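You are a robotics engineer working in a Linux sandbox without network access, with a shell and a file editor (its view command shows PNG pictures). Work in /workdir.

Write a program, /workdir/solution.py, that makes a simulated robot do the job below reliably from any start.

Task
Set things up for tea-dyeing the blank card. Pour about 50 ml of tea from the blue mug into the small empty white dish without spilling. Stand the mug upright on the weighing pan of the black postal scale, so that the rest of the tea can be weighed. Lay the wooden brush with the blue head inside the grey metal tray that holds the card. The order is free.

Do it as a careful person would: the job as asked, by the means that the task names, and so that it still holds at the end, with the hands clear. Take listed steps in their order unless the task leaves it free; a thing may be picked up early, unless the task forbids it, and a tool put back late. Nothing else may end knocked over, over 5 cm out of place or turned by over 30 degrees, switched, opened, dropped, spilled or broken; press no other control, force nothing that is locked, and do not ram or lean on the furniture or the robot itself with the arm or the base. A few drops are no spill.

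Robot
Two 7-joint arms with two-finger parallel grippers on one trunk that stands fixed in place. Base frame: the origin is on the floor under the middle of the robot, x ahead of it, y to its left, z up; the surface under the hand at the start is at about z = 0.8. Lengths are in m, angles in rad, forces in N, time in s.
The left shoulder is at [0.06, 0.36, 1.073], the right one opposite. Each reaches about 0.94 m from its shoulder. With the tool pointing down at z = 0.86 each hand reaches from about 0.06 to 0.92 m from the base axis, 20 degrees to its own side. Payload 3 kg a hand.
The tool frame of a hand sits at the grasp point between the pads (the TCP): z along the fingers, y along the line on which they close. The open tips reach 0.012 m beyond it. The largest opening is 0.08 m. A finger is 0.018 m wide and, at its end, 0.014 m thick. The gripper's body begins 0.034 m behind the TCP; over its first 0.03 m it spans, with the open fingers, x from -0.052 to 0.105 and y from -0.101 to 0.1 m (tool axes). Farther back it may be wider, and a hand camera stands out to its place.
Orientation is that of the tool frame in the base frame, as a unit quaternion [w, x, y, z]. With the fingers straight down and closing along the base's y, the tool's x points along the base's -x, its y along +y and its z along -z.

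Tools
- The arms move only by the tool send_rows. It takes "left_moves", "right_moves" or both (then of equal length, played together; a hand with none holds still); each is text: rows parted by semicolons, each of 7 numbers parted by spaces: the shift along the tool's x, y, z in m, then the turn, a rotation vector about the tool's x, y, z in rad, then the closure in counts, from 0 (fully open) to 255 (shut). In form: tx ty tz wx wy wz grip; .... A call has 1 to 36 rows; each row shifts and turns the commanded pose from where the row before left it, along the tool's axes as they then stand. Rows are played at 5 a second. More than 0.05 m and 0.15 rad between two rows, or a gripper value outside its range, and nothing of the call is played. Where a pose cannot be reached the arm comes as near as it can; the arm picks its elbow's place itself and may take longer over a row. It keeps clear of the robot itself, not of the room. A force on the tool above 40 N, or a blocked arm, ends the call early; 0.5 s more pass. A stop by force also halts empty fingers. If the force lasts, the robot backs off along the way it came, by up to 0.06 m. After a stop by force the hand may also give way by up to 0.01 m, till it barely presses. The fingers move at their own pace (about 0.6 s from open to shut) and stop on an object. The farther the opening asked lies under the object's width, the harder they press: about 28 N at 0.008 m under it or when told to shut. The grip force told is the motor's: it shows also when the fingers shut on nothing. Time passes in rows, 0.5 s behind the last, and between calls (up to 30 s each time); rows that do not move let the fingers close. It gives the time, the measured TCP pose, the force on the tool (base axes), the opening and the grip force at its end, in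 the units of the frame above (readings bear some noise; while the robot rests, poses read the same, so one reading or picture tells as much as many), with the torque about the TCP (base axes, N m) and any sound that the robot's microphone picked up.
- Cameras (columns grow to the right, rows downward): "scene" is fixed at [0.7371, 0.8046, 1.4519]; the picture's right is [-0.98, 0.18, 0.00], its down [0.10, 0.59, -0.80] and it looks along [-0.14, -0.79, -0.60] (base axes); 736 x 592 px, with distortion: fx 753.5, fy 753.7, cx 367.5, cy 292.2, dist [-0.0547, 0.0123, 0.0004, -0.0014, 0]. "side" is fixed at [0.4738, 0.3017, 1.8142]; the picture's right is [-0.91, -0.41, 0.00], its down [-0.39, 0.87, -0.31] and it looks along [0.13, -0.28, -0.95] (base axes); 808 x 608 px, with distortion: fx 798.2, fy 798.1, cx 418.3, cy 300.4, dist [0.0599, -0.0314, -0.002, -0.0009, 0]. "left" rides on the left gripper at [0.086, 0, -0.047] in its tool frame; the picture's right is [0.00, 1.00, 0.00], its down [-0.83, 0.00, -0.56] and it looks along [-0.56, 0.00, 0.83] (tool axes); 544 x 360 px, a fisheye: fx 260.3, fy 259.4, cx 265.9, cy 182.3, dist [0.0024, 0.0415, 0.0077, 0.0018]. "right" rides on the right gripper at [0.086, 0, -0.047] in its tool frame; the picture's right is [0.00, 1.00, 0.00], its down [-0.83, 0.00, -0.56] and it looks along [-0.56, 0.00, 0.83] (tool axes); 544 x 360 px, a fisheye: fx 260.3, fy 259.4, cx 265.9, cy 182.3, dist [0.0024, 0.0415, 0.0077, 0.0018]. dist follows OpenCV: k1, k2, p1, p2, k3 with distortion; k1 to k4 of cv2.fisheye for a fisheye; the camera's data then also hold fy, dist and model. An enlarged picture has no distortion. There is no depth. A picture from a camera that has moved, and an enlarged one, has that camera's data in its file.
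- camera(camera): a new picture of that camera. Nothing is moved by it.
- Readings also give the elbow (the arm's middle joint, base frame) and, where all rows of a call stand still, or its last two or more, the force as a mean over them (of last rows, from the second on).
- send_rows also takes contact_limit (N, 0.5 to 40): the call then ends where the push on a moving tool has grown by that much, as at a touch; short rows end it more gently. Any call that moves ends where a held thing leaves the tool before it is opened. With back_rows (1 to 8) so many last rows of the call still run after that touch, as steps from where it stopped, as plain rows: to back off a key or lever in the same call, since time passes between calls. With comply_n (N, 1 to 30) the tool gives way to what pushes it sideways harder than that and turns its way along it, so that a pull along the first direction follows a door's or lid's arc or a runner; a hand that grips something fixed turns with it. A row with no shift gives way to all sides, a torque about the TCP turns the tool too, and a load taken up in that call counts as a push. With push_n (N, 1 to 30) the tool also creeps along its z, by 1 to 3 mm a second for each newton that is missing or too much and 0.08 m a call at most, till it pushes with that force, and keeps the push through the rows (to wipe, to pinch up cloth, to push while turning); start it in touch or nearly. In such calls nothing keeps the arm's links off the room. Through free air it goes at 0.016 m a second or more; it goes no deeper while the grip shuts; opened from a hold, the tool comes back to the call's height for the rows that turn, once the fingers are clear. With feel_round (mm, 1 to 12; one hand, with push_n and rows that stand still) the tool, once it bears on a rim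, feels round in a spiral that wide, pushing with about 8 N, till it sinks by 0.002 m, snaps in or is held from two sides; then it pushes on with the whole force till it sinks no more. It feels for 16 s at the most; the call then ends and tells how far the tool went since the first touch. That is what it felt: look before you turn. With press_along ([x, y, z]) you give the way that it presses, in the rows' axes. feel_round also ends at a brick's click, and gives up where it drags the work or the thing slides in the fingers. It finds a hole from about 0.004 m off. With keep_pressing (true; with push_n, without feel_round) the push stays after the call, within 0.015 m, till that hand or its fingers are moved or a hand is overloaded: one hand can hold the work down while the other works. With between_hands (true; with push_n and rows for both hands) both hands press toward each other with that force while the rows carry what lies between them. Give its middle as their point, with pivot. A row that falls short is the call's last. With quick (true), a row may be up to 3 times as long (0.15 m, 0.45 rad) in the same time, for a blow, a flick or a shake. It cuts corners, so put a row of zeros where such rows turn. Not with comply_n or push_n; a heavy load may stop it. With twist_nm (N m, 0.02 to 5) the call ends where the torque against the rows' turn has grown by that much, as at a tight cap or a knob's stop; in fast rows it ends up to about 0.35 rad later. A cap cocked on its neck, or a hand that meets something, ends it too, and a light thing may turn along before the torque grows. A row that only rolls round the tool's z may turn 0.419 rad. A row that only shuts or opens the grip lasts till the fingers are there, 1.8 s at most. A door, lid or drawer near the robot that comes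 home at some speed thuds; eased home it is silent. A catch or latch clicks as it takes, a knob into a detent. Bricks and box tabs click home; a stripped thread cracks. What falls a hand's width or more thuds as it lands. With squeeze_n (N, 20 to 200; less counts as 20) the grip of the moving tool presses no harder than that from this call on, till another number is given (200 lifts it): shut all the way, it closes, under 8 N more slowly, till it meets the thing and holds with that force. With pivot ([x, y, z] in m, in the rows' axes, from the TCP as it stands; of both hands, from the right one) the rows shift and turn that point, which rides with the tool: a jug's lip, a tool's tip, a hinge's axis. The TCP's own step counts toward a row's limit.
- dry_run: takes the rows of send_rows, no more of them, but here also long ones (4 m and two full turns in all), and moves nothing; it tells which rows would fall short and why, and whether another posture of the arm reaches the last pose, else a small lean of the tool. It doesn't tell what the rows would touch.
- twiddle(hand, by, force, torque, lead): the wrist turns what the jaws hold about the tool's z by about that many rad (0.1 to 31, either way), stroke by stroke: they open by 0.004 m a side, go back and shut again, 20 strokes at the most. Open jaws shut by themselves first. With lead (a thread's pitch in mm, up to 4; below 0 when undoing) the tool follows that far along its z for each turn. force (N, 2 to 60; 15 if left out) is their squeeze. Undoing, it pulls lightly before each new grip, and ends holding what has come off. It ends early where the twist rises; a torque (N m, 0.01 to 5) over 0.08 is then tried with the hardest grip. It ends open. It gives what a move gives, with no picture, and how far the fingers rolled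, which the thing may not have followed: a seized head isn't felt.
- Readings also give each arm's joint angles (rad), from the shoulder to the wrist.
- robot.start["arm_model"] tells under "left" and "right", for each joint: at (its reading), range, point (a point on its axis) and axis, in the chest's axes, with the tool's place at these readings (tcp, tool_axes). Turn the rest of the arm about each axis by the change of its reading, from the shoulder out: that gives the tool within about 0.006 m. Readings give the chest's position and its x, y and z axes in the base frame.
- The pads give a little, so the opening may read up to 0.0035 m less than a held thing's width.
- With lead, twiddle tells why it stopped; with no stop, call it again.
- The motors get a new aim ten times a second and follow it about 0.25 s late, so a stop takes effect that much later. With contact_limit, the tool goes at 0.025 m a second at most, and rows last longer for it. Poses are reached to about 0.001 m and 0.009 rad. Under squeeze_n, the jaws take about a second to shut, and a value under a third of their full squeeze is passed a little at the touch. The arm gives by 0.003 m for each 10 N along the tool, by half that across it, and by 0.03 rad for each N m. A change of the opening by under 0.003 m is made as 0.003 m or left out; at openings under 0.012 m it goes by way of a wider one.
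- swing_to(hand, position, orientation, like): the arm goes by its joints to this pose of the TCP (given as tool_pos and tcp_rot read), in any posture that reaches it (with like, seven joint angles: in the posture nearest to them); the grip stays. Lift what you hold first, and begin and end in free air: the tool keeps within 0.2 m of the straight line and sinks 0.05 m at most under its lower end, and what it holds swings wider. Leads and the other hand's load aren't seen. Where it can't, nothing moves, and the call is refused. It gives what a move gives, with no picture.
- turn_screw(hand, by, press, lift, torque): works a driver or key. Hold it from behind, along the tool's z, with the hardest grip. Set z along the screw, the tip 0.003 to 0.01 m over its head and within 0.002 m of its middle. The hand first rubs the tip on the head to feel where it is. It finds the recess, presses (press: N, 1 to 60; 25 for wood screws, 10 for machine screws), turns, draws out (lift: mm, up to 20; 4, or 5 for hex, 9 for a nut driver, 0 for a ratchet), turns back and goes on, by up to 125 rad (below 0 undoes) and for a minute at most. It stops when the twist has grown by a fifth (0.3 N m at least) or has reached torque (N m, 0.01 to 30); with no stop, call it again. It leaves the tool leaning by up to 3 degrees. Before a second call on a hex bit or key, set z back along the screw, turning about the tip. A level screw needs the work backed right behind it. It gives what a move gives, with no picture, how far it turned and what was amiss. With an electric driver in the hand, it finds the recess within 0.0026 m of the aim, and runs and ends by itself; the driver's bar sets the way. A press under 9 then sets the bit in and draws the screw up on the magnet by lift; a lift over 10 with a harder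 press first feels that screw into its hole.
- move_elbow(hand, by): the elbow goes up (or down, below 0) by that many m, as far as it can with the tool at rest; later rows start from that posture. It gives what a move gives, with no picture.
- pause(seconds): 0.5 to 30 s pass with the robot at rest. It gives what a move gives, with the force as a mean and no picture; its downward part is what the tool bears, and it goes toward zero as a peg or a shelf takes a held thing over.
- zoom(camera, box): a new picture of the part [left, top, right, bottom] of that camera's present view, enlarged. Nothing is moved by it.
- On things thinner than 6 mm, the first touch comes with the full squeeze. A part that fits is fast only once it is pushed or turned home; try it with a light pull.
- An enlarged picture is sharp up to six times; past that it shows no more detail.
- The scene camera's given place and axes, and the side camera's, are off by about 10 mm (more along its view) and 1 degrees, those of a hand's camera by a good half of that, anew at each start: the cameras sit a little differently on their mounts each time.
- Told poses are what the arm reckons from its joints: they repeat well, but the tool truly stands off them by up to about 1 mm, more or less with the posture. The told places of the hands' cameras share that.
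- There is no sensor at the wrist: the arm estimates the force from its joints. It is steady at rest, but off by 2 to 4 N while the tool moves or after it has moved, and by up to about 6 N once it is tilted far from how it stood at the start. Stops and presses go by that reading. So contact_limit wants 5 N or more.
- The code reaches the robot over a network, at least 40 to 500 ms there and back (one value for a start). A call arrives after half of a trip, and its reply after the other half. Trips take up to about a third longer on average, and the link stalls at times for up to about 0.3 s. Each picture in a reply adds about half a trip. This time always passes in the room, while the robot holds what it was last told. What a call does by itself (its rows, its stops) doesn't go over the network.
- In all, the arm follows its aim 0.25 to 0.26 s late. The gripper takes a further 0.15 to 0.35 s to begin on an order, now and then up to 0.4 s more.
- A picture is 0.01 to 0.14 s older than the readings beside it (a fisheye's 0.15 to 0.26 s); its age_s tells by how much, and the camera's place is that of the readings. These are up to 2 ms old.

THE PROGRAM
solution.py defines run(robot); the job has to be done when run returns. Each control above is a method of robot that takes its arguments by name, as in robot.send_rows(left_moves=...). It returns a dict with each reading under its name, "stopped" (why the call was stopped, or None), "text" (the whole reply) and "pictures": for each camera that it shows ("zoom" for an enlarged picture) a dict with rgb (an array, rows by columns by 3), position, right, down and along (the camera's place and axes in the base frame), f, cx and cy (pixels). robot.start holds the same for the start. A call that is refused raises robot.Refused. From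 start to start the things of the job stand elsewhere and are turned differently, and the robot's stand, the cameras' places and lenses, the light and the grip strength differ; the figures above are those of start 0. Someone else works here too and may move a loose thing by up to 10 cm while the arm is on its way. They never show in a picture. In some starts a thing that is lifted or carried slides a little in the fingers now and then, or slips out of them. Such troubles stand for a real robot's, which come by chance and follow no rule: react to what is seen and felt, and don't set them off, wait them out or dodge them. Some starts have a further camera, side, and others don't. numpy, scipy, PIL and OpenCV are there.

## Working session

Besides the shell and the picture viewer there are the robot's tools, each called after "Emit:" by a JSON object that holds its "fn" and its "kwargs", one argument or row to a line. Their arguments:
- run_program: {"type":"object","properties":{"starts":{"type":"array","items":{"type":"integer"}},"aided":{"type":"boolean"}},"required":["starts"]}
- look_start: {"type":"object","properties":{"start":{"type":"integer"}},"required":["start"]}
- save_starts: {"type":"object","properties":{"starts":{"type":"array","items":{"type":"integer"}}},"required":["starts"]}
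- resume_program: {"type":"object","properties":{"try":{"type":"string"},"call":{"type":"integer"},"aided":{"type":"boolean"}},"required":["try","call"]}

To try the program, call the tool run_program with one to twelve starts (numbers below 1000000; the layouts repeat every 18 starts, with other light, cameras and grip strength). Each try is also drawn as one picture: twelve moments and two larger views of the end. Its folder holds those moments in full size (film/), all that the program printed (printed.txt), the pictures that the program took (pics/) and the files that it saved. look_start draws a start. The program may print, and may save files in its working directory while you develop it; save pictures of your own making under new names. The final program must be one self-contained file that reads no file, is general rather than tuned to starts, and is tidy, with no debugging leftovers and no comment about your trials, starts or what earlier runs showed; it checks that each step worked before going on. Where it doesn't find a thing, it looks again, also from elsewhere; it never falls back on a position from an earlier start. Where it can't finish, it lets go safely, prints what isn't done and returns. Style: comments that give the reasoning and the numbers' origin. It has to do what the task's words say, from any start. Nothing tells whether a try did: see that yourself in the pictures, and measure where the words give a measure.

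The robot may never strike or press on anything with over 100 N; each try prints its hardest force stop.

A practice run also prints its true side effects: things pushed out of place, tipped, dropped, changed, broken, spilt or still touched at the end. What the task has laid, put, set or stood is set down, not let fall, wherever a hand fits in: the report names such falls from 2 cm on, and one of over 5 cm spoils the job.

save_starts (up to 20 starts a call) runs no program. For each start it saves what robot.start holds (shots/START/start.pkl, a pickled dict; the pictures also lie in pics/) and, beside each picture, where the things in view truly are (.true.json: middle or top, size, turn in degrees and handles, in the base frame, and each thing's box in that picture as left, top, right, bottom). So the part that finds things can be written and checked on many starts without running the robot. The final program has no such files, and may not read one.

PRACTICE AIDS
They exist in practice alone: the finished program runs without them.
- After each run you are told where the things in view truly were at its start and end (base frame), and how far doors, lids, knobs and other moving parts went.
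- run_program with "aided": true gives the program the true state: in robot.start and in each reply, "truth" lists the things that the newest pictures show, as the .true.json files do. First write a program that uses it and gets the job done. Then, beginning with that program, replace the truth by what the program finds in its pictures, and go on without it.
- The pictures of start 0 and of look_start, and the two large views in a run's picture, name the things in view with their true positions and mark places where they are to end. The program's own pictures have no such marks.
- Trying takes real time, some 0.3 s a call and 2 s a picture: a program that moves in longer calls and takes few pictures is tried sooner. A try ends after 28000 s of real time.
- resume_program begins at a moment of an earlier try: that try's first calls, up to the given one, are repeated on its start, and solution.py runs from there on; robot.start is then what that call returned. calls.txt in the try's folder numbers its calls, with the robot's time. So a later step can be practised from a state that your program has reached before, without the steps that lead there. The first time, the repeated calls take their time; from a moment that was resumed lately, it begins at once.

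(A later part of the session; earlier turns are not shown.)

```bash
cd /workdir/dev && cat src/f_arm.py src/g_room.py
```

```text
# ------------------------------------------------------------------ the arms

ROW_TIME = 0.2
OPEN, SHUT = 0, 255


def grip_for(opening):
    return round(SHUT * (1 - opening / 0.08))


def tool_pose(position, yaw, pitch):
    """Fingers down and closing across `yaw`, their tips leant that way by `pitch`."""
    return frame(position, turn(yaw * UP) @ turn([0.0, -pitch, 0.0]) @ np.diag([-1.0, 1.0, -1.0]))


def tool_yaw(pose):
    return bearing(-pose[:3, 0])


def step_between(first, second):
    """The row that leads from one pose to the next."""
    step = np.linalg.inv(first) @ second
    return np.r_[step[:3, 3], Rotation.from_matrix(step[:3, :3]).as_rotvec()]


def eased(seconds):
    """How much of a move is done after each row, if it eases in and out so that tea doesn't slosh.

    `seconds` is how long it would last at its top speed throughout.
    """
    shares = np.linspace(0, 1, int(1.5 * seconds / ROW_TIME) + 2)[1:]
    return shares ** 2 * (3 - 2 * shares)


def glide(start, end, speed=0.22, spin=0.65):
    """A pose for each row of a straight move."""
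    step = step_between(start, end)
    seconds = max(np.linalg.norm(step[:3]) / speed, np.linalg.norm(step[3:]) / spin)
    return [start @ frame(share * step[:3], turn(share * step[3:])) for share in eased(seconds)]


class Arm:
    """One arm with its hand and camera."""

    def __init__(self, robot, name):
        self.robot, self.name = robot, name
        self.side = 1 if name == "left" else -1
        self.shoulder = np.add(robot.start["chest position"], robot.start["arm_model"][name]["point"][0])
        self.grip = OPEN
        self.held = None        # the pose of what the hand carries, in the tool frame
        self.shape = []         # its shape, as clouds of points in its own frame
        self.mount, self.mount_fit = np.zeros(6), 0.0
        self.note(robot.start)

    def note(self, reply):
        w, x, y, z = reply[self.name + "_tcp_rot"]
        self.pose = frame(reply[self.name + "_tool_pos"], Rotation.from_quat([x, y, z, w]).as_matrix())
        self.width = reply[self.name + "_grip_width"]
        self.stopped = reply["stopped"]
        self.last = reply  #DEV

    def load_pose(self):
        return self.pose @ self.held

    def load(self):
        """What the hand carries, as clouds of points."""
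        return [] if self.held is None else [placed(self.load_pose(), points) for points in self.shape]

    def rows(self, poses):
        steps = [step_between(*pair) for pair in zip([self.pose, *poses], poses)]
        return {self.name + "_moves": "; ".join(" ".join(f"{value:.5f}" for value in step) + f" {self.grip}"
                                                for step in steps)}

    def play(self, poses, **options):
        """Go through the poses, one a row. False if something ended the move early."""
        for first in range(0, len(poses), 36):
            self.note(self.robot.send_rows(**self.rows(poses[first:first + 36]), **options))
            if self.stopped:
                print("stopped", self.name, self.last["t"], self.stopped[:150], np.round(self.pose[:3, 3], 4), self.last[self.name + "_wrist_force"])  #DEV
                return False
        return True

    def go(self, pose, speed=0.22, spin=0.65, **options):
        """Glide to a pose and come to rest. False if the hand didn't get there."""
        done = self.play(glide(self.pose, pose, speed, spin) + [pose], **options)
        miss = step_between(self.pose, pose)
        if done and (np.linalg.norm(miss[:3]) > 0.003 or np.linalg.norm(miss[3:]) > 0.02): print("missed", self.name, self.last["t"], np.round(pose[:3, 3], 3), np.round(miss, 4), self.last["text"][:200])  #DEV
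        return done and np.linalg.norm(miss[:3]) < 0.008 and np.linalg.norm(miss[3:]) < 0.04

    def feel_down(self, distance):
        """Sink by up to that much, slowly enough for a soft stop. True if it met something."""
        # 0.0015 m a row: the stop comes 0.25 s late, which then adds about 6 N.
        poses = [raised(self.pose, -down) for down in np.arange(0.0015, distance + 0.001, 0.0015)]
        return not self.play(poses, contact_limit=6.0)

    def set_grip(self, grip):
        self.grip = grip
        self.play([self.pose])

    def spare_reach(self, pose):
        """How much further the arm could stretch in that pose."""
        # By the arm's model the wrist circles the tool's z 0.207 m behind the TCP at a radius of
        # 0.088 m, and upper arm and forearm together are 0.719 m long.
        x, y, z = np.einsum("...i,...ij->j...", self.shoulder - pose[..., :3, 3], pose[..., :3, :3])
        return 0.719 - np.hypot(np.hypot(x, y) - 0.088, z + 0.207)

    def can_play(self, poses):
        try:
            reply = self.robot.dry_run(**self.rows(poses))
        except self.robot.Refused:
            return False
        if "every row" not in reply["text"]: print("dry", reply["text"][:160])  #DEV
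        return self.name + " hand would fall short" not in reply

    def view_of(self, picture):
        """A picture of this hand's camera; with open fingers it also tells how the camera sits."""
        if self.width > 0.079 and self.mount_fit < 0.9:
            mount, fit = measure_mount(picture)
            if fit > max(self.mount_fit, 0.5):
                self.mount, self.mount_fit = mount, fit
        return View(picture, self.load(), self.mount, self.width)

    def look(self):
        return self.view_of(self.robot.camera(camera=self.name)["pictures"][self.name])

    def zoom(self, view, place, radius):
        return view.zoom(self.robot, self.name, place, radius) or view


def box_points(low, high, step=0.02):
    """Points on the faces of a box."""
    lines = [np.linspace(a, b, int(abs(b - a) / step) + 2) for a, b in zip(low, high)]
    points = np.stack(np.meshgrid(*lines), -1).reshape(-1, 3)
    return points[(np.isclose(points, low) | np.isclose(points, high)).any(1)]


# The hand behind the fingers, in the tool frame: body, its thicker middle, camera, plug, wrist.
HAND_PARTS = [box_points((-0.023, -0.102, -0.112), (0.023, 0.102, -0.034)),
              box_points((-0.031, -0.05, -0.112), (0.031, 0.05, -0.034)),
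              box_points((0.06, -0.02, -0.09), (0.112, 0.02, -0.047)),
              box_points((-0.054, -0.03, -0.09), (-0.031, 0.03, -0.046)),
              box_points((-0.056, -0.06, -0.29), (0.056, 0.09, -0.113), 0.03)]
HAND = np.vstack(HAND_PARTS)


def finger_points(opening):
    return np.vstack([box_points((-0.01, side * opening / 2, -0.034), (0.01, side * (opening / 2 + 0.015), 0.01))
                      for side in (1, -1)])


# ------------------------------------------------------------------ the counter and the ways over it

SHELF_Z, SHELF_DEPTH = 1.43, 0.24
# Where the hands look over the counter from, in turn: x, y (mirrored for the right hand), z, pitch.
LOOKOUTS = [(0.48, 0.17, 1.12, 0.1), (0.58, 0.22, 1.06, -0.15), (0.44, 0.28, 1.04, 0.3), (0.62, 0.15, 1.08, 0.05)]
REST = {"left": (0.38, 0.45, 1.12), "right": (0.38, -0.30, 1.12)}
# Loads are carried just clear of what lies below, so that one that slips doesn't fall far,
# and in legs, so that the hold can be checked on the way.
CARRY_GAP, CARRY_LEG, CARRY_SPEED = 0.013, 0.16, 0.13
LOW = 0.05                  # a load goes over things up to this height, and round taller ones


def penalty(margin, least, ample):
    """0 for an ample margin, rising to 1 at the least one that will do; infinite below that."""
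    return np.inf if margin < least else (max(ample - margin, 0.0) / (ample - least)) ** 2


class Room:
    """What is known about the counter, and the hands' moves and looks above it."""

    def __init__(self, robot):
        self.robot = robot
        self.arms = [Arm(robot, "left"), Arm(robot, "right")]
        self.old_views = [arm.view_of(robot.start["pictures"][arm.name]) for arm in self.arms]
        self.wall = np.inf
        self.scale = self.tray = self.dish = self.mug = self.brush = None
        self.bystanders = {}
        self.fixed_mounts = {}      # for the fixed cameras that have seen the dish: how they sit
        self.hard_to_see = set()    # things that were in their place though a loaded hand didn't see them

    def things(self, but=None):
        known = [self.scale, self.tray, self.dish, self.mug, self.brush, *itertools.chain(*self.bystanders.values())]
        return [thing for thing in known if thing is not None and thing is not but]

    def clearance(self, points, but=None):
        """The least gap between a cloud of points (or each of many) and the wall, the shelf or a thing."""
        to_wall = self.wall - points[..., 0]
        gaps = np.minimum(to_wall, np.maximum(SHELF_Z - points[..., 2], to_wall - SHELF_DEPTH))
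        for thing in self.things(but):
            gaps = np.minimum(gaps, thing.gaps(points))
        return gaps.min(-1)

    def ground(self, points, margin=0.012, but=None):
        """For each point, the z of the counter or of the highest low thing within `margin` of it."""
        tops = np.full(points.shape[:-1], COUNTER_Z)
        for thing in self.things(but):
            if thing.top < COUNTER_Z + LOW:
                tops = np.maximum(tops, thing.top * (thing.beside(points) < margin))
        return tops

    def on_counter(self, survey, near=None):
        """The cells of the counter's top; with `near`, those to which it may have been moved."""
        ahead = survey.cells[..., 0]
        cells = (ahead < self.wall + 0.004) & (ahead > self.wall - COUNTER_DEPTH)
        return cells if near is None else cells & (level_distance(survey.cells, near.place) < near.size[0] / 2 + 0.15)

    def travel(self, arm, goal):
        """Move an empty hand: straight if that is clear, else by way of poses higher up and further back."""
        body = np.vstack([HAND, finger_points(arm.width)])
        ways = [[goal]] + [[frame(shift) @ arm.pose, frame(shift) @ goal, goal]
                           for shift in ((-0.01, 0, 0.05), (-0.04, 0, 0.10), (-0.14, 0, 0.10))]

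        def room_along(way):
            poses = np.array([pose for pair in zip([arm.pose, *way], way) for pose in glide(*pair)])
            return min(self.clearance(placed(poses, body)).min(), 0.025)

        rooms = np.array([room_along(way) for way in ways])
        if rooms[0] < rooms.max() - 0.003: print("detour", np.round(rooms, 3))  #DEV
        return all(arm.go(pose) for pose in ways[np.argmax(rooms > rooms.max() - 0.003)])

    def low_way(self, arm, goal, bow, delay):
        """A way for the load to over a goal, bowed to one side, that turns only after a share `delay` of it.

        Gives its cost, and rows of: the distance gone, the load's x, y, z, its yaw.
        """
        start, shares = arm.load_pose(), np.linspace(0, 1, 25)
        shift = (goal - start)[:3, 3] * (1, 1, 0)
        places = start[:3, 3] + np.outer(shares, shift) + np.outer(4 * bow * shares * (1 - shares), np.cross(UP, shift))
        spin = wrap(tool_yaw(goal @ np.linalg.inv(arm.held))) - wrap(tool_yaw(arm.pose))
        spin += wrap(bearing(goal[:3, 0]) - bearing(start[:3, 0]) - spin)
        yaws = bearing(start[:3, 0]) + spin * np.maximum(shares - delay, 0) / (1 - delay)
        # A turn counts as the way of a point 0.2 m out.
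        gone = np.cumsum(np.r_[0.0, np.hypot(level_distance(places[1:], places[:-1]), 0.2 * np.diff(yaws))] + 1e-6)
        load = placed(level_pose(places, yaws), np.vstack(arm.shape))
        lifts = CARRY_GAP + (self.ground(load) - load[..., 2]).max(1)
        lifts = (lifts - 0.7 * np.abs(gone - gone[:, None])).max(1)
        places[:, 2] += lifts
        load[..., 2] += lifts[:, None]
        tools = level_pose(places, yaws)[2::2] @ np.linalg.inv(arm.held)
        margins = np.array([self.clearance(placed(tools, HAND)), self.clearance(load[2::2]), arm.spare_reach(tools),
                            places[2::2, 0] - 0.03 - (self.wall - COUNTER_DEPTH)])
        height = load[1:, :, 2].min(1) - COUNTER_Z - CARRY_GAP
        cost = gone[-1] + 40 * np.diff(gone) @ height + 30 * np.maximum(0.01 - margins, 0).sum()
        return cost, np.column_stack([gone, places, yaws])

    def carry(self, arm, goal, holds):
        """Take the load, upright, to over a pose. False if it is stopped, or holds() fails after a leg."""
        way = min((self.low_way(arm, goal, bow, delay) for delay in (0.0, 0.4) for bow in (0.0, -0.2, 0.2, -0.4, 0.4)),
                  key=lambda one: one[0])[1]
        legs = int(way[-1, 0] / CARRY_LEG) + 1
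        length = way[-1, 0] / legs
        for leg in range(legs):
            gone = length * (leg + np.r_[0.0, eased(length / CARRY_SPEED), 1.0])
            rows = np.array([np.interp(gone, way[:, 0], column) for column in way.T[1:]]).T
            first, *poses = level_pose(rows[:, :3], rows[:, 3]) @ np.linalg.inv(arm.held)
            done = arm.play(glide(arm.pose, first, 0.06) + poses)
            print("leg", arm.last["t"], round(length, 3), np.round(arm.pose[:3, 3], 3), arm.width)  #DEV
            if not (holds() and done):
                return False
        return True

    def free_place(self, arm):
        """The nearest upright pose of the load in which it has bare counter under and around it."""
        start = level_pose(arm.load_pose()[:3, 3], bearing(arm.load_pose()[:3, 0]))
        steps = np.arange(-0.2, 0.201, 0.02)
        for shift in sorted(itertools.product(steps, steps, [0.0]), key=np.linalg.norm):
            pose = frame(shift) @ start
            load, tool = placed(pose, np.vstack(arm.shape)), pose @ np.linalg.inv(arm.held)
            if (self.ground(load).max() == COUNTER_Z and load[:, 0].min() > self.wall - COUNTER_DEPTH + 0.03
                    and arm.spare_reach(tool) > 0.003 and self.clearance(np.vstack([load, placed(tool, HAND)])) > 0.004):
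                return pose
        return start

    def carry_aside(self, arm, holds, missed=None, spots=()):
        """Take the load to over the nearest of a bare place and these `spots`.

        `missed` is a thing that wasn't seen in its place, and so may be anywhere within 0.1 m of it.
        """
        if missed is not None:
            missed.radius += 0.1
        here = arm.load_pose()[:3, 3]
        goal = min([self.free_place(arm), *spots], key=lambda spot: level_distance(spot[:3, 3], here))
        if holds():
            self.carry(arm, goal, holds)
        if missed is not None:
            missed.radius -= 0.1

    def rest(self, arm):
        pose = tool_pose(REST[arm.name], 0.0, 0.1)
        if arm.held is None and level_distance(arm.pose[:3, 3], pose[:3, 3]) > 0.02:
            self.travel(arm, pose)

    def make_way(self, arm):
        """Take the other hand out of this one's way."""
        for other in self.arms:
            if other is not arm:
                self.rest(other)

    def cheapest(self, options):
        """Of (cost, arm, poses, ...), the cheapest whose poses the arm really reaches; or None."""
        for option in sorted((one for one in options if np.isfinite(one[0])), key=lambda one: one[0])[:40:3]:
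            self.make_way(option[1])
            if option[1].can_play(option[2]):
                return option
        return None

    def survey(self, *wanted):
        """Find all things anew, looking from one place after another till the wanted ones are seen."""
        missing = wanted
        for x, y, z, pitch in LOOKOUTS:
            # The hand that is further out goes first, so that the two don't meet.
            for arm in sorted(self.arms, key=lambda one: -one.pose[0, 3]):
                self.travel(arm, tool_pose((x, arm.side * y, z), 0.0, pitch))
            views, earlier = [arm.look() for arm in self.arms], self.old_views
            # Earlier pictures fill in what the fingers hide, but mislead if something was moved since.
            for chosen in [views + earlier, views] if earlier else [views]:
                seen = self.interpret(Survey(chosen), views, "dish" in missing)
                missing = [name for name in missing if name not in seen]
                if not missing:
                    self.old_views = []
                    return
            self.old_views = views
        self.old_views = []
        raise Trouble("not found: " + ", ".join(missing))

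    def interpret(self, survey, views, with_dish):
        """Note what a survey shows, and give the names of the things seen. `views` are the hands' present ones."""
        if not np.isfinite(self.wall):
            self.wall = find_wall(survey)
        counter = self.on_counter(survey)
        self.bystanders.update(find_bystanders(survey, counter))
        scale = find_scale(survey, counter)
        seen = {"scale": scale, "tray": find_tray(survey, counter, scale or self.scale),
                "mug": find_mug(survey, counter, scale or self.scale), "brush": find_brush(survey, counter)}
        bare = counter & survey.off([scale, seen["tray"], seen["mug"], *self.bystanders.get("green", [])], 0.01)
        # Other round things can pass for the white dish on the map, but not in an enlarged picture.
        for ring in find_rings(survey, bare, DISH_RIDGE, DISH_HEIGHT) if with_dish else []:
            rim = circle_outline(ring.place, DISH_RADIUS)[0]
            arm, view = max(zip(self.arms, views), key=lambda pair: in_sight(pair[1], rim).mean()
                            - level_distance(pair[1].position, ring.place))
            seen["dish"] = confirm_dish(arm.zoom(view, ring.place, 0.065), ring)
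            if seen["dish"]:
                tins = find_rings(survey, bare & survey.off([seen["dish"]], 0.02), TIN_RADIUS, TIN_HEIGHT)
                self.bystanders["tin"] = [tin for tin in tins[:1] if tin.score > 0.25]
                break
        seen = {name: thing for name, thing in seen.items() if thing is not None}
        vars(self).update(seen)
        report(self, seen)  #DEV
        return seen

    def look_at(self, arm, place, height, aside=0.0):
        """A picture from `height` over a place and before it, as steep as the arm's reach allows."""
        options = []
        outward = bearing(place - arm.shoulder)
        body = np.vstack([HAND, finger_points(arm.width)])
        for yaw, pitch, more in itertools.product(outward + np.radians(np.arange(-45, 46, 15)),
                                                  np.arange(0.1, 0.61, 0.1), (0.0, 0.04, 0.08)):
            # The place then lies between the picture's edge and the fingertips.
            slant = max(0.6, pitch + 0.38)
            eye = place + (height + more) * (UP - np.tan(slant) * heading(yaw)) + aside * heading(yaw + np.pi / 2)
            pose = tool_pose(eye, yaw, pitch) @ frame(-CAMERA_PLACE)
            cost = (pitch + 0.3 * abs(yaw - outward / 2) + 10 * more + penalty(arm.spare_reach(pose), 0.005, 0.03)
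                    + penalty(self.clearance(placed(pose, body)), 0.012, 0.035))
            options.append((cost, arm, [pose]))
        best = self.cheapest(options)
        if best is None:
            raise Trouble("there is no place to look from")
        self.travel(arm, best[2][0])
        return arm.look()

    def find_again(self, arm, name, height):
        """Look at a thing from close by, since someone may have moved it.

        If it isn't seen from two places, the whole counter is surveyed. Gives the picture in which
        it was found, else None.
        """
        thing = getattr(self, name)
        for more, aside in ((0.0, 0.0), (0.07, 0.05 * arm.side)):
            view = self.look_at(arm, thing.place, height + more, aside)
            survey = Survey([view], thing)
            cells = self.on_counter(survey, thing)
            if name == "dish":
                rings = find_rings(survey, cells, DISH_RIDGE, DISH_HEIGHT)
                found = next(filter(None, (confirm_dish(arm.zoom(view, ring.place, 0.065), ring) for ring in rings)), None)
            elif name in ("mug", "tray"):
                found = (find_mug if name == "mug" else find_tray)(survey, cells, self.scale)
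            else:
                found = (find_brush if name == "brush" else find_scale)(survey, cells)
            print("again", name, None if found is None else (np.round(found.place, 4), round(np.degrees(found.yaw)), round(float(found.score), 2)))  #DEV
            if found is not None:
                setattr(self, name, found)
                return view
        self.survey(name)
        return None

    def look_for_missed(self, arm, name, height):
        """Find a thing that a loaded hand didn't see in its place."""
        before = getattr(self, name).place
        self.find_again(arm, name, height)
        if level_distance(before, getattr(self, name).place) < 0.01:
            self.hard_to_see.add(name)

    def align_fixed_cameras(self):
        """Their told places are off by up to 0.04 m at the counter; tie them to the dish, where they see it."""
        for camera in {"scene", "side"} & set(self.robot.start["pictures"]):
            view = View(self.robot.start["pictures"][camera]).zoom(self.robot, camera, self.dish.place, 0.1)
            seen = view and confirm_dish(view, self.dish, 0.04)
            if seen:
                self.fixed_mounts[camera] = np.r_[(self.dish.place - seen.place) @ view.axes, np.zeros(3)]

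    def dish_in_place(self, arm, view):
        """Whether the dish is still where it was, by the loaded hand's view or else by a fixed camera."""
        seen = confirm_dish(arm.zoom(view, self.dish.place, 0.065), self.dish, least=4)
        hiding = arm.load() + [placed(arm.pose, part) for part in HAND_PARTS]
        for camera, mount in self.fixed_mounts.items():
            if seen is None:
                view = View(self.robot.start["pictures"][camera], hiding, mount)
                view = view.zoom(self.robot, camera, self.dish.place, 0.065)
                seen = view and confirm_dish(view, self.dish, least=4)
        # A part of the rim tells its place to about 0.005 m, the whole of it better.
        if seen and level_distance(seen.place, self.dish.place) > 0.006:
            self.dish = seen
        return seen is not None or "dish" in self.hard_to_see
```

```bash
cd /workdir/dev && cat src/h_mug.py src/i_brush.py src/j_run.py src/z_dev.py build.sh sm.py
```

```text
# ------------------------------------------------------------------ the tea and the mug

POUR_ML = 50.0
POUR_SHORT_ML = 12.0        # if more than this is missing, the mug is poured from again
PINCH_OPENING = 0.033       # leaves 0.014 m to either side of the mug's wall
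PINCH_DEPTH = 0.016         # deeper, and the tea would run against the gripper's body
# The mug may slide in the fingers. Down to the first depth the whole pads bear on its wall, which a
# pour needs; down to the second they hold it well enough to stand it on the pan.
FIRM_DEPTH, LEAST_DEPTH = 0.007, 0.002
# A tilt is counted in ml: how much less the mug holds, tilted so far, than is in it.
# A trickle creeps down the mug's wall, so the stream is started and cut off within a few rows.
POUR_ONSET = np.array([-30.0, -22.0, -8.0, 9.0, 22.0, 28.0])
POUR_CUTOFF = np.array([8.0, 28.0, 52.0, 72.0, 84.0, 88.0])
POUR_STEP = 3.6             # a row; 18 ml a second make a stream that lands within the dish
POUR_LAG = 24.0             # what then stands above the lip, and stays in the mug when it tips back
POUR_LEAD = 0.011           # of the lip past the dish's middle, since the stream clings and falls short


def mug_points(handle):
    """The mug's body and the pieces of its handle, as clouds of points in the mug's own frame."""
    angles = np.linspace(0, 2 * np.pi, 24, endpoint=False)
    body = np.vstack([MUG_RADIUS * heading(angles) - depth * UP for depth in np.linspace(0, MUG_HEIGHT, 5)])
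    arc = heading(handle) * MUG_HANDLE[:, :1] + (MUG_HANDLE[:, 1:] - MUG_HEIGHT) * UP
    knots = arc[:, None] + 0.009 * np.vstack([np.eye(3), -np.eye(3)])
    return [body, *np.concatenate([knots[:-1], knots[1:]], 1)]


def pouring_tilts(volume, amount):
    """The tilt for each row of a pour, from just short of the first drop back to there."""
    most = amount + POUR_LAG
    steady = np.linspace(POUR_ONSET[-1], most, round((most - POUR_ONSET[-1]) / POUR_STEP) + 1)
    return tilt_holding(volume - np.r_[POUR_ONSET[:-1], steady, most - POUR_CUTOFF])


class Pour:
    """The mug's poses in a pour toward `azimuth`: it tips over its foot from beside the dish."""

    def __init__(self, room, azimuth, tilts):
        self.dish, self.azimuth, self.tilts = room.dish.place, azimuth, tilts
        foot = self.dish + (POUR_LEAD - MUG_HEIGHT * np.sin(tilts[0]) - MUG_BODY) * heading(azimuth)
        self.ground = room.ground(foot, MUG_RADIUS + 0.015, room.dish)

    def mug(self, tilt):
        lead = POUR_LEAD - MUG_HEIGHT * max(np.sin(self.tilts[0]) - np.sin(tilt), 0.0)
        rise = MUG_HEIGHT * np.cos(tilt)
        # As low as it goes: the wall 0.007 m over the dish's rim, the foot 0.01 m over the ground.
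        over_dish = self.dish[2] + 0.007 + min(rise, (DISH_RADIUS + lead) / max(np.tan(tilt), 1e-6))
        lip = (*(self.dish + lead * heading(self.azimuth))[:2], max(over_dish, self.ground + 0.01 + rise))
        return frame(lip, turn(self.azimuth * UP) @ turn([0.0, tilt, 0.0])) @ frame([-MUG_BODY, 0.0, 0.0])

    def tools(self, tilts, held):
        return [self.mug(tilt) @ np.linalg.inv(held) for tilt in tilts]

    def tipping(self, first, last, held):
        return self.tools(first + (last - first) * eased(abs(last - first) / 0.45), held)


class TeaJob:
    """Pours from the mug and stands it on the scale.

    The mug is too wide for the fingers, so they pinch its wall at the rim, and it is poured over
    the opposite side: that way its weight bears on the pads' faces and can't twist it between them.
    """

    def __init__(self, room):
        self.room = room
        self.volume = None      # ml in the mug, as last seen
        self.poured = 0.0       # ml that have gone into the dish
        self.tipped = False     # whether the mug has been poured from since it was last looked into
        self.arm = None
        self.handle = 0.0       # the handle's direction in the held mug's frame, whose x points to the lip
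        self.view = None        # the last picture of the held mug

    def missing(self):
        """The ml that are still to be poured."""
        return POUR_ML - self.poured if self.poured < POUR_ML - POUR_SHORT_ML else 0.0

    def pan(self):
        return self.room.scale.place + SCALE_PAN * heading(self.room.scale.yaw)

    def standing_options(self, arm, held):
        """Ways to stand the mug on the pan, as (cost, arm, tool pose)."""
        options, tool = [], np.linalg.inv(held)
        outward = bearing(self.pan() - arm.shoulder)
        for yaw in outward + np.radians(np.arange(-60, 61, 15)):
            for nearer in (0.0, 0.02):
                rim = self.pan() - nearer * heading(outward) + MUG_HEIGHT * UP
                pose = level_pose(rim, yaw + arm.side * np.pi / 2) @ tool
                cost = 0.3 * abs(yaw - outward) + 30 * nearer + penalty(arm.spare_reach(raised(pose, 0.06)), 0.005, 0.03)
                options.append((cost, arm, [pose]))
        return options

    def pouring_options(self, arm, held, volume):
        """Ways to pour, as (cost, arm, tool poses, Pour). Across the arm the wrist turns most freely."""
        room, options = self.room, []
        tilts = pouring_tilts(volume, self.missing())
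        outward = bearing(room.dish.place - arm.shoulder)
        for swing in np.radians([0, -15, 15, -30, 30, -50, 50]):
            pour = Pour(room, outward + swing + arm.side * np.pi / 2, tilts)
            poses = pour.tools([0.0, tilts[0], tilts.max()], held)
            cost = abs(swing) + penalty(min(map(arm.spare_reach, poses)), 0.01, 0.04)
            cost += penalty(min(room.clearance(placed(pose, HAND), room.mug) for pose in poses), 0.003, 0.015)
            options.append((cost, arm, poses, pour))
        return options

    def plan_pinch(self):
        """The arm and tool pose from which the mug can be picked up, poured and stood on the pan."""
        room, mug, options = self.room, self.room.mug, []
        volume = self.volume or held_volume(0.0) / 2
        freeboard = MUG_DEPTH * (1 - volume / held_volume(0.0))
        hand = np.vstack([HAND, finger_points(PINCH_OPENING)])
        for arm, pitch in itertools.product(room.arms, np.arange(0.1, 0.56, 0.05)):
            # The gripper's body stays off the rim, and the fingertips out of the tea.
            depth = min(PINCH_DEPTH, (0.034 - MUG_RADIUS * np.sin(pitch)) / np.cos(pitch) - 0.004,
                        max(freeboard - 0.017, 0.010))
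            pinch = tool_pose([-MUG_GLAZE, 0.0, -depth], -arm.side * np.pi / 2, pitch)
            held = np.linalg.inv(pinch)
            uses = [self.pouring_options(arm, held, volume)] if self.missing() else []
            uses = [min(ways, key=lambda one: one[0]) for ways in uses + [self.standing_options(arm, held)]]
            for yaw in np.radians(np.arange(-80, 81, 5)):
                lip = yaw + arm.side * np.pi / 2
                grasp = level_pose(mug.place, lip) @ pinch
                # The handle must be off both the stream and the fingers.
                handle = abs(np.degrees(wrap(mug.yaw - lip)))
                cost = (sum(use[0] for use in uses) + level_distance(arm.pose[:3, 3], mug.place)
                        + pitch + 0.2 * abs(yaw) + 50 * (PINCH_DEPTH - depth)
                        + penalty(handle, 48, 70) + penalty(180 - handle, 34, 55)
                        + penalty(arm.spare_reach(raised(grasp, 0.06)), 0.003, 0.025))
                if np.isfinite(cost):
                    cost += penalty(room.clearance(placed(grasp, hand), mug), 0.004, 0.025)
                    options.append((cost, arm, [grasp, raised(grasp, 0.06), *(pose for use in uses for pose in use[2])], held))
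        best = room.cheapest(options)
        if best is None:
            raise Trouble("neither hand can take hold of the mug")
        print("pinch", best[1].name, round(best[0], 2), np.round(best[2][0][:3, 3], 3), np.round(best[2][0][:3, 2], 2))  #DEV
        return best[1], best[2][0], best[3]

    def measure(self):
        """Look into the standing mug for its exact place and the ml it holds. False if that fails."""
        room = self.room
        arm = self.arm = self.arm or self.plan_pinch()[0]
        view = room.find_again(arm, "mug", 0.135)
        if view is None:
            self.arm = None
            return False
        close = arm.zoom(view, room.mug.place - 0.01 * UP, 0.06)
        rim = fit_rim(close, room.mug)
        depth = None if rim is None else tea_depth(close, rim)
        if depth is None:
            return False
        room.mug.place[:2] = rim[:2]
        volume = held_volume(0.0) * (1 - depth / MUG_DEPTH)
        if self.tipped:
            self.poured += self.volume - volume
        elif self.volume is not None and volume < self.volume - POUR_SHORT_ML:
            print(f"About {self.volume - volume:.0f} ml of tea were spilt.")
        self.volume, self.tipped = volume, False
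        print("volume", round(self.volume, 1), "poured", round(self.poured, 1))  #DEV
        return True

    def pinch(self):
        """Take hold of the standing mug. False, with the hand clear again, if it isn't where it was."""
        room, mug = self.room, self.room.mug
        arm, grasp, held = self.plan_pinch()
        standing = grasp @ held
        self.arm, self.handle = arm, wrap(mug.yaw - bearing(standing[:3, 0]))

        def in_place():
            seen, found = fit_mug(arm.look(), standing, self.handle, arm.pose[:3, 3], STANDING_SPREAD)
            return found > 0.5 and level_distance(seen[:3, 3], standing[:3, 3]) < 0.006

        arm.grip = grip_for(PINCH_OPENING)
        if room.travel(arm, raised(grasp, 0.045)) and in_place() and arm.go(grasp, contact_limit=8.0) and in_place():
            arm.set_grip(SHUT)
            print("pinched", arm.width)  #DEV
            # The wall is 0.004 m thick, and the flat pads bridge its curve.
            if 0.002 < arm.width < 0.010:
                room.mug, arm.held, arm.shape = None, np.linalg.inv(arm.pose) @ standing, mug_points(self.handle)
                return True
        self.withdraw(raised(grasp, 0.065))
        return False

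    def withdraw(self, pose):
        self.arm.set_grip(grip_for(PINCH_OPENING))
        self.arm.go(pose, speed=0.1)
        self.arm.set_grip(OPEN)

    def in_fingers(self):
        return self.arm.width > 0.002

    def hangs_well(self, depth):
        """Look how the mug hangs now; whether the TCP is still that deep under its rim."""
        arm = self.arm
        if not self.in_fingers():
            return False
        self.view, tcp = arm.look(), arm.pose[:3, 3]
        guess = slid_mug(self.view, arm.load_pose(), self.handle, tcp)
        seen, found = fit_mug(self.view, guess, self.handle, tcp, HELD_SPREAD)
        if found < 0.5:
            return False
        arm.held = np.linalg.inv(arm.pose) @ seen
        self.view.hiding = arm.load()
        print('  held', arm.last["t"], np.round(np.linalg.inv(arm.held)[:3, 3] * 1000, 1), np.round(np.degrees(seen[2, :2]), 1), arm.width)  #DEV
        return -np.linalg.inv(arm.held)[2, 3] > depth

    def pour(self):
        """Pour what is missing. False, with nothing poured, if the mug has to be put down first."""
        room, arm = self.room, self.arm
        best = room.cheapest(self.pouring_options(arm, arm.held, self.volume))
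        if best is None or not room.carry(arm, best[3].mug(0.0), lambda: self.hangs_well(FIRM_DEPTH)):
            return False
        if not room.dish_in_place(arm, self.view):
            self.put_aside(room.dish)
            room.look_for_missed(arm, "dish", 0.2)
            room.align_fixed_cameras()
            return False
        pour = Pour(room, best[3].azimuth, best[3].tilts)
        poses = pour.tipping(0.0, pour.tilts[0], arm.held)
        firm = arm.play(glide(arm.pose, poses[0], 0.06) + poses + poses[-1:]) and self.hangs_well(FIRM_DEPTH - 0.003)
        if firm:
            poses = pour.tools(pour.tilts, arm.held)
            print("pour", arm.last["t"], np.round(np.degrees([pour.tilts[0], pour.tilts.max()]), 1))  #DEV
            arm.play(glide(arm.pose, poses[0], 0.06, 0.3) + poses[1:])
            self.tipped = True
        if self.in_fingers():
            arm.play(pour.tipping(np.arccos(arm.load_pose()[2, 2]), 0.0, arm.held))
        return firm

    def take_to_scale(self):
        """Carry the mug to over the pan. False if it has to be put down elsewhere first."""
        room, arm = self.room, self.arm
        best = self.hangs_well(LEAST_DEPTH) and room.cheapest(self.standing_options(arm, arm.held))
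        if not (best and room.carry(arm, best[2][0] @ arm.held, lambda: self.hangs_well(LEAST_DEPTH))):
            return False
        if still_there(self.view, room.scale) or "scale" in room.hard_to_see:
            return True
        self.put_aside(room.scale)
        room.look_for_missed(arm, "scale", 0.25)
        return False

    def put_aside(self, missed=None):
        """Stand the mug on the nearest bare place, or on the pan if that is nearer."""
        on_pan = level_pose(self.pan(), bearing(self.arm.load_pose()[:3, 0]))
        self.room.carry_aside(self.arm, self.in_fingers, missed, [on_pan] if missed is None else [])
        self.set_down()

    def set_down(self):
        """Lower the mug till its weight is borne, and let go."""
        room, arm = self.room, self.arm
        if self.in_fingers():
            arm.feel_down(0.05)
        mug, arm.held = arm.load_pose(), None
        print("set", np.round(mug[:3, 3], 4), arm.last[arm.name + "_wrist_force"], arm.width)  #DEV
        self.withdraw(raised(arm.pose, 0.06))
        top = room.ground(mug[:3, 3], 0.0) + MUG_HEIGHT
        room.mug = Thing((*mug[:2, 3], top), bearing(mug[:3, 0]) + self.handle, radius=MUG_RADIUS)

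    def let_go(self):
        if self.arm is not None and self.arm.held is not None:
            self.put_aside()

    def on_pan(self):
        """Whether the mug stands on the pan. That is 0.14 m wide, so its foot is then within the edge."""
        room = self.room
        if level_distance(room.mug.place, self.pan()) < 0.06:
            room.find_again(self.arm, "scale", 0.25)
        return level_distance(room.mug.place, self.pan()) < 0.033

    def do(self):
        room = self.room
        room.survey("mug", "dish", "scale")
        room.align_fixed_cameras()
        for _ in range(12):
            if not self.measure():
                continue
            if not self.missing() and self.on_pan():
                dev_display(self)  #DEV
                return
            if not self.pinch():
                continue
            self.arm.go(raised(self.arm.pose, CARRY_GAP), speed=0.04)
            if (not self.missing() or (self.hangs_well(FIRM_DEPTH) and self.pour())) and self.take_to_scale():
                self.set_down()
            self.let_go()
        raise Trouble(f"{self.poured:.0f} ml of tea are poured" if self.missing() else "the mug is not on the scale")


# ------------------------------------------------------------------ the brush

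TRAY_FLOOR = 0.002
HANDLE_WIDTH = 0.02
# The brush in its own frame: origin on top of its middle, x toward the head.
BRUSH = np.vstack([box_points((-BRUSH_LENGTH / 2, -HANDLE_WIDTH / 2, -BRUSH_THICKNESS),
                              (BRUSH_LENGTH / 2 - BRUSH_HEAD, HANDLE_WIDTH / 2, 0.0), 0.03),
                   box_points((BRUSH_LENGTH / 2 - BRUSH_HEAD, -BRUSH_WIDTH / 2, -BRUSH_THICKNESS),
                              (BRUSH_LENGTH / 2, BRUSH_WIDTH / 2, 0.003), 0.03)])


class BrushJob:
    """Lays the brush in the tray, taking it by the handle and carrying it low."""

    def __init__(self, room):
        self.room = room
        self.arm = None

    def room_in_tray(self, lying):
        """The least distance from the brush to the outside of the tray's rim."""
        return -self.room.tray.beside(placed(lying, BRUSH)).max()

    def laying_options(self, arm, held):
        """Ways to lay the brush, as (cost, arm, tool pose). Aslant, it has the most room all round."""
        tray, options, tool = self.room.tray, [], np.linalg.inv(held)
        middle = (*tray.place[:2], COUNTER_Z + TRAY_FLOOR + BRUSH_THICKNESS)
        for yaw in tray.yaw + np.radians([half + skew for half in (0, 180) for skew in (-35, -25, -12, 0, 12, 25, 35)]):
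            lying = level_pose(middle, yaw)
            pose = lying @ tool
            cost = (penalty(self.room_in_tray(lying), 0.012, 0.024) + 0.3 * abs(tool_yaw(pose))
                    + penalty(np.radians(88) - abs(tool_yaw(pose)), 0.0, 0.3) + penalty(arm.spare_reach(pose), 0.01, 0.03))
            if np.isfinite(cost):
                cost += penalty(self.room.clearance(placed(pose, HAND), self.room.brush), 0.003, 0.015)
            options.append((cost, arm, [pose]))
        return options

    def plan_grasp(self):
        """The arm, its tool pose and opening, and the brush's pose in the tool once the fingers shut.

        Where the wall or the reach forbids gripping square across the handle, the fingers come
        down askew and swing the brush into line as they shut.
        """
        room, brush, options = self.room, self.room.brush, []
        in_tray = room.tray.beside(brush.place) < 0
        head = Thing(placed(brush.pose(), [(BRUSH_LENGTH - BRUSH_HEAD) / 2, 0, 0]), brush.yaw, (BRUSH_HEAD, BRUSH_WIDTH))
        for arm, flip, along, pitch in itertools.product(
                room.arms, (0.0, np.pi), (0.025, 0.005, -0.015, -0.04, -0.07), (0.0, 0.1, 0.2, 0.3, 0.4)):
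            # The fingertips' lowest corner just clears the counter.
            tcp = (along, 0.0, 0.0125 * np.cos(pitch) + 0.009 * np.sin(pitch) - BRUSH_THICKNESS)
            laying = None
            for skew in np.radians([0, -10, 10, -20, 20, -30, 30, -45, 45, -60, 60]):
                grasp = brush.pose() @ tool_pose(tcp, flip + skew, pitch)
                cost = (level_distance(arm.pose[:3, 3], brush.place) + abs(skew) + 0.5 * pitch + 3 * abs(along + 0.01) + 0.1 * abs(tool_yaw(grasp))
                        + penalty(np.radians(88) - abs(tool_yaw(grasp)), 0.0, 0.3)
                        + penalty(arm.spare_reach(raised(grasp, 0.08)), 0.003, 0.02))
                if not np.isfinite(cost):
                    continue
                held = np.linalg.inv(tool_pose(tcp, flip, pitch))
                laying = laying or min(self.laying_options(arm, held), key=lambda one: one[0])
                opening = min(0.022 + HANDLE_WIDTH / np.cos(skew) + 0.018 * abs(np.tan(skew)), 0.08)
                fingers = placed(grasp, finger_points(opening))
                cost += laying[0] + penalty(room.clearance(placed(grasp, HAND), brush), 0.003, 0.02)
                cost += penalty(head.gaps(fingers).min(), 0.005, 0.008)
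                if np.isfinite(cost) and not in_tray:
                    cost += penalty(room.clearance(fingers, brush), -0.002, 0.008)
                    cost += penalty(room.clearance(placed(grasp @ held, BRUSH), brush), -0.02, 0.005) if skew else 0.0
                options.append((cost, arm, [raised(grasp, 0.08), grasp, *laying[2]], opening, held))
        best = room.cheapest(options)
        if best is None:
            raise Trouble("neither hand can take hold of the brush")
        print("grasp", best[1].name, round(best[0], 2), np.round(best[2][1][:3, 3], 3), "yaw", round(np.degrees(tool_yaw(best[2][1]))), "pitch", round(np.arccos(min(1, -best[2][1][2, 2])), 2), round(best[3], 3))  #DEV
        return best[1], best[2][1], best[3], best[4]

    def holding(self):
        return 0.007 < self.arm.width < 0.028

    def pick_up(self):
        """True once the brush is in the hand, a little above where it lay."""
        room = self.room
        arm = self.plan_grasp()[0]
        if room.find_again(arm, "brush", 0.19) is None:
            return False
        arm, grasp, opening, held = self.plan_grasp()
        self.arm, arm.grip = arm, grip_for(opening)
        # The handle is only 0.007 m thick, so the fingertips feel for the top that it lies on.
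        if (room.travel(arm, raised(grasp, 0.05)) and arm.go(raised(grasp, 0.007), contact_limit=8.0)
                and arm.feel_down(0.014) and arm.pose[2, 3] < grasp[2, 3] + 0.005):
            print("touch", np.round(arm.pose[:3, 3] - grasp[:3, 3], 4), arm.last[arm.name + "_wrist_force"])  #DEV
            arm.go(raised(arm.pose, 0.001))
            arm.set_grip(SHUT)
            print("shut", arm.width)  #DEV
            if self.holding() and arm.go(raised(arm.pose, CARRY_GAP), speed=0.05) and self.holding():
                room.brush, arm.held, arm.shape = None, held, [BRUSH]
                return True
        arm.set_grip(grip_for(opening))
        arm.go(raised(grasp, 0.08))
        arm.set_grip(OPEN)
        return False

    def take_to_tray(self):
        """Carry the brush to over the tray. False if it has to be put down elsewhere first."""
        room, arm = self.room, self.arm
        best = room.cheapest(self.laying_options(arm, arm.held))
        if best is None or not room.carry(arm, best[2][0] @ arm.held, self.holding):
            return False
        if still_there(arm.look(), room.tray) or "tray" in room.hard_to_see:
            return True
        self.let_go(room.tray)
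        room.look_for_missed(arm, "tray", 0.27)
        return False

    def lay_down(self):
        """Feel for what lies under the brush, and let go."""
        room, arm = self.room, self.arm
        if self.holding():
            arm.feel_down(0.05)
        print("lay", np.round(arm.pose[:3, 3], 4), arm.width, arm.last[arm.name + "_wrist_force"])  #DEV
        lying, arm.held = arm.load_pose(), None
        room.brush = Thing((*lying[:2, 3], COUNTER_Z + BRUSH_THICKNESS), bearing(lying[:3, 0]), (BRUSH_LENGTH, BRUSH_WIDTH))
        # Off the card by a hair first, or the opening fingers would drag it.
        arm.go(raised(arm.pose, 0.001))
        arm.set_grip(grip_for(0.035))
        arm.go(raised(arm.pose, 0.06), speed=0.1)
        arm.set_grip(OPEN)

    def let_go(self, missed=None):
        if self.arm is not None and self.arm.held is not None:
            self.room.carry_aside(self.arm, self.holding, missed)
            self.lay_down()

    def in_tray(self):
        """Look whether the brush lies within the tray's rim, which is 0.002 m thick."""
        room = self.room
        view, brush = room.find_again(self.arm, "tray", 0.27), None
        if view is not None:
            survey = Survey([view], room.brush)
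            brush = find_brush(survey, room.on_counter(survey))
        if brush is None:
            room.survey("brush", "tray")
        else:
            room.brush = brush
        print("laid", np.round(room.brush.place, 4), round(np.degrees(room.brush.yaw)), round(self.room_in_tray(room.brush.pose()), 4))  #DEV
        return self.room_in_tray(room.brush.pose()) > 0.002

    def do(self):
        room = self.room
        if room.brush is None or room.tray is None:
            room.survey("brush", "tray")
        for _ in range(8):
            if not self.pick_up():
                continue
            if self.take_to_tray():
                self.lay_down()
                if self.in_tray():
                    return
            self.let_go()
        raise Trouble("the brush is not in the tray")


def run(robot):
    np.set_printoptions(suppress=True, linewidth=200, legacy="1.25")  #DEV
    room = Room(robot)
    for job in (TeaJob(room), BrushJob(room)):
        if type(job).__name__ in DEVOPT.get("skip", ""): continue  #DEV
        try:
            job.do()
        except Trouble as trouble:
            job.let_go()
            print("Not done:", trouble)
    for arm in room.arms:
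        room.rest(arm)
DEVOPT = {}
TRUTH = {}
def report(room, seen):
    def f(t): return None if t is None else '(%.3f %.3f %.0f)' % (*t.place[:2], np.degrees(t.yaw))
    print('wall %.3f' % room.wall, *[n + ' ' + str(f(seen.get(n))) for n in ('scale', 'tray', 'dish', 'mug', 'brush')], [k + f(b) for k, l in room.bystanders.items() for b in l[:1]])
def dev_display(job):
    if not DEVOPT.get('display'): return
    arm, room = job.arm, job.room
    d = room.scale.place + SCALE_DISPLAY * heading(room.scale.yaw)
    view = room.look_at(arm, (d + room.dish.place) / 2 + [0.05, 0, 0], 0.25)
    ims = []
    for c, hx, hy, r in ((d, 0.018, 0.04, 0.05), (room.dish.place - 0.02 * UP, 0.08, 0.08, 0.11)):
        z = arm.zoom(view, c, r)
        P = c + np.stack(np.meshgrid(np.linspace(hx, -hx, int(200 * hx / hy)), np.linspace(hy, -hy, 200), [0.0], indexing='ij'), -1)[:, :, 0]
        im = sample(z.rgb, z.pixels(P))
        ims.append(np.clip(im / np.percentile(im, 90) * 220, 0, 255).astype(np.uint8))
    job.shown = getattr(job, 'shown', 0) + 1
    cv2.imwrite('display%d.png' % job.shown, np.vstack(ims)[..., ::-1])
import pickle as _pk
_count = [0]
def _record(f):
    def g(view, *args, **kw):
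        if DEVOPT.get('record'):
            _count[0] += 1
            v = {k: x for k, x in view.__dict__.items() if k not in ('rgb', 'balanced', 'colours')}
            a = [('Thing', dict(x.__dict__)) if isinstance(x, Thing) else x for x in args]
            _pk.dump((v, a), open('rec%02d_%s.pkl' % (_count[0], f.__name__), 'wb'))
        return f(view, *args, **kw)
    return g
fit_mug, fit_rim, confirm_dish, tea_depth, still_there = map(_record, (fit_mug, fit_rim, confirm_dish, tea_depth, still_there))
import builtins as _b
def print(*a, **k):
    with open('log.txt', 'a') as f: _b.print(*a, file=f)
    if a and str(a[0]).startswith('Not done'): _b.print(*a)
#!/bin/bash
# build.sh [final] [extra python line]
cd /workdir/dev/src
if [ "$1" = final ]; then cat [a-y]_*.py | grep -v '#DEV' > /workdir/solution.py
else cat [a-z]_*.py > /workdir/solution.py; echo "$1" >> /workdir/solution.py; fi
python3 -m pyflakes /workdir/solution.py 2>/dev/null; python3 -c "import ast;ast.parse(open('/workdir/solution.py').read())"; wc -l /workdir/solution.py
import sys,glob,re
for d in sorted(glob.glob('/workdir/runs/%03d_*'%int(sys.argv[1])),key=lambda d:int(d.split('start')[-1])):
    L=open(d+'/log.txt').read().splitlines(); o=[]; last=None
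    for l in L:
        w=l.split()
        if not w: continue
        if w[0]=='wall': o.append('S'+''.join('-'+n[0] for n in ('scale','tray','dish','mug','brush') if n+' None' in l))
        elif w[0]=='dish': o.append('d%s/%s'%(w[-3][1:],w[-1]))
        elif w[0]=='pinched': o.append('P'+arm); last=None
        elif w[0]=='pinch': arm=w[1][0]
        elif w[0]=='grasp': g='G%s(%s)'%(w[1][0],w[2])
        elif w[0]=='shut': o.append(g+w[1][3:])
        elif w[0]=='held':
            z=float(re.findall(r'\[([^\]]*)\]',l)[0].split()[2])
            if last is None or abs(z-last)>1.5: o.append('z%.0f'%z)
            last=z
        elif w[0]=='pour': o.append('POUR')
        elif w[0]=='volume': o.append('v%s/%s'%(w[1],w[3]))
        elif w[0]=='there': o.append('t'+re.findall(r'\] ([-\d.]+)',l)[0])
        elif w[0]=='again': o.append('a'+w[1][0]+('!' if 'None' in l else ''))
        elif w[0]=='laid': o.append('laid'+w[-1])
        elif w[0] in('missed','detour','dry','Not','About'): o.append(w[0].upper())
        elif w[0]=='stopped': o.append('x')
        elif w[0]=='leg': o.append('.')
    print(d.split('start')[-1],' '.join(o).replace('. .','..').replace('. .','..'))
```

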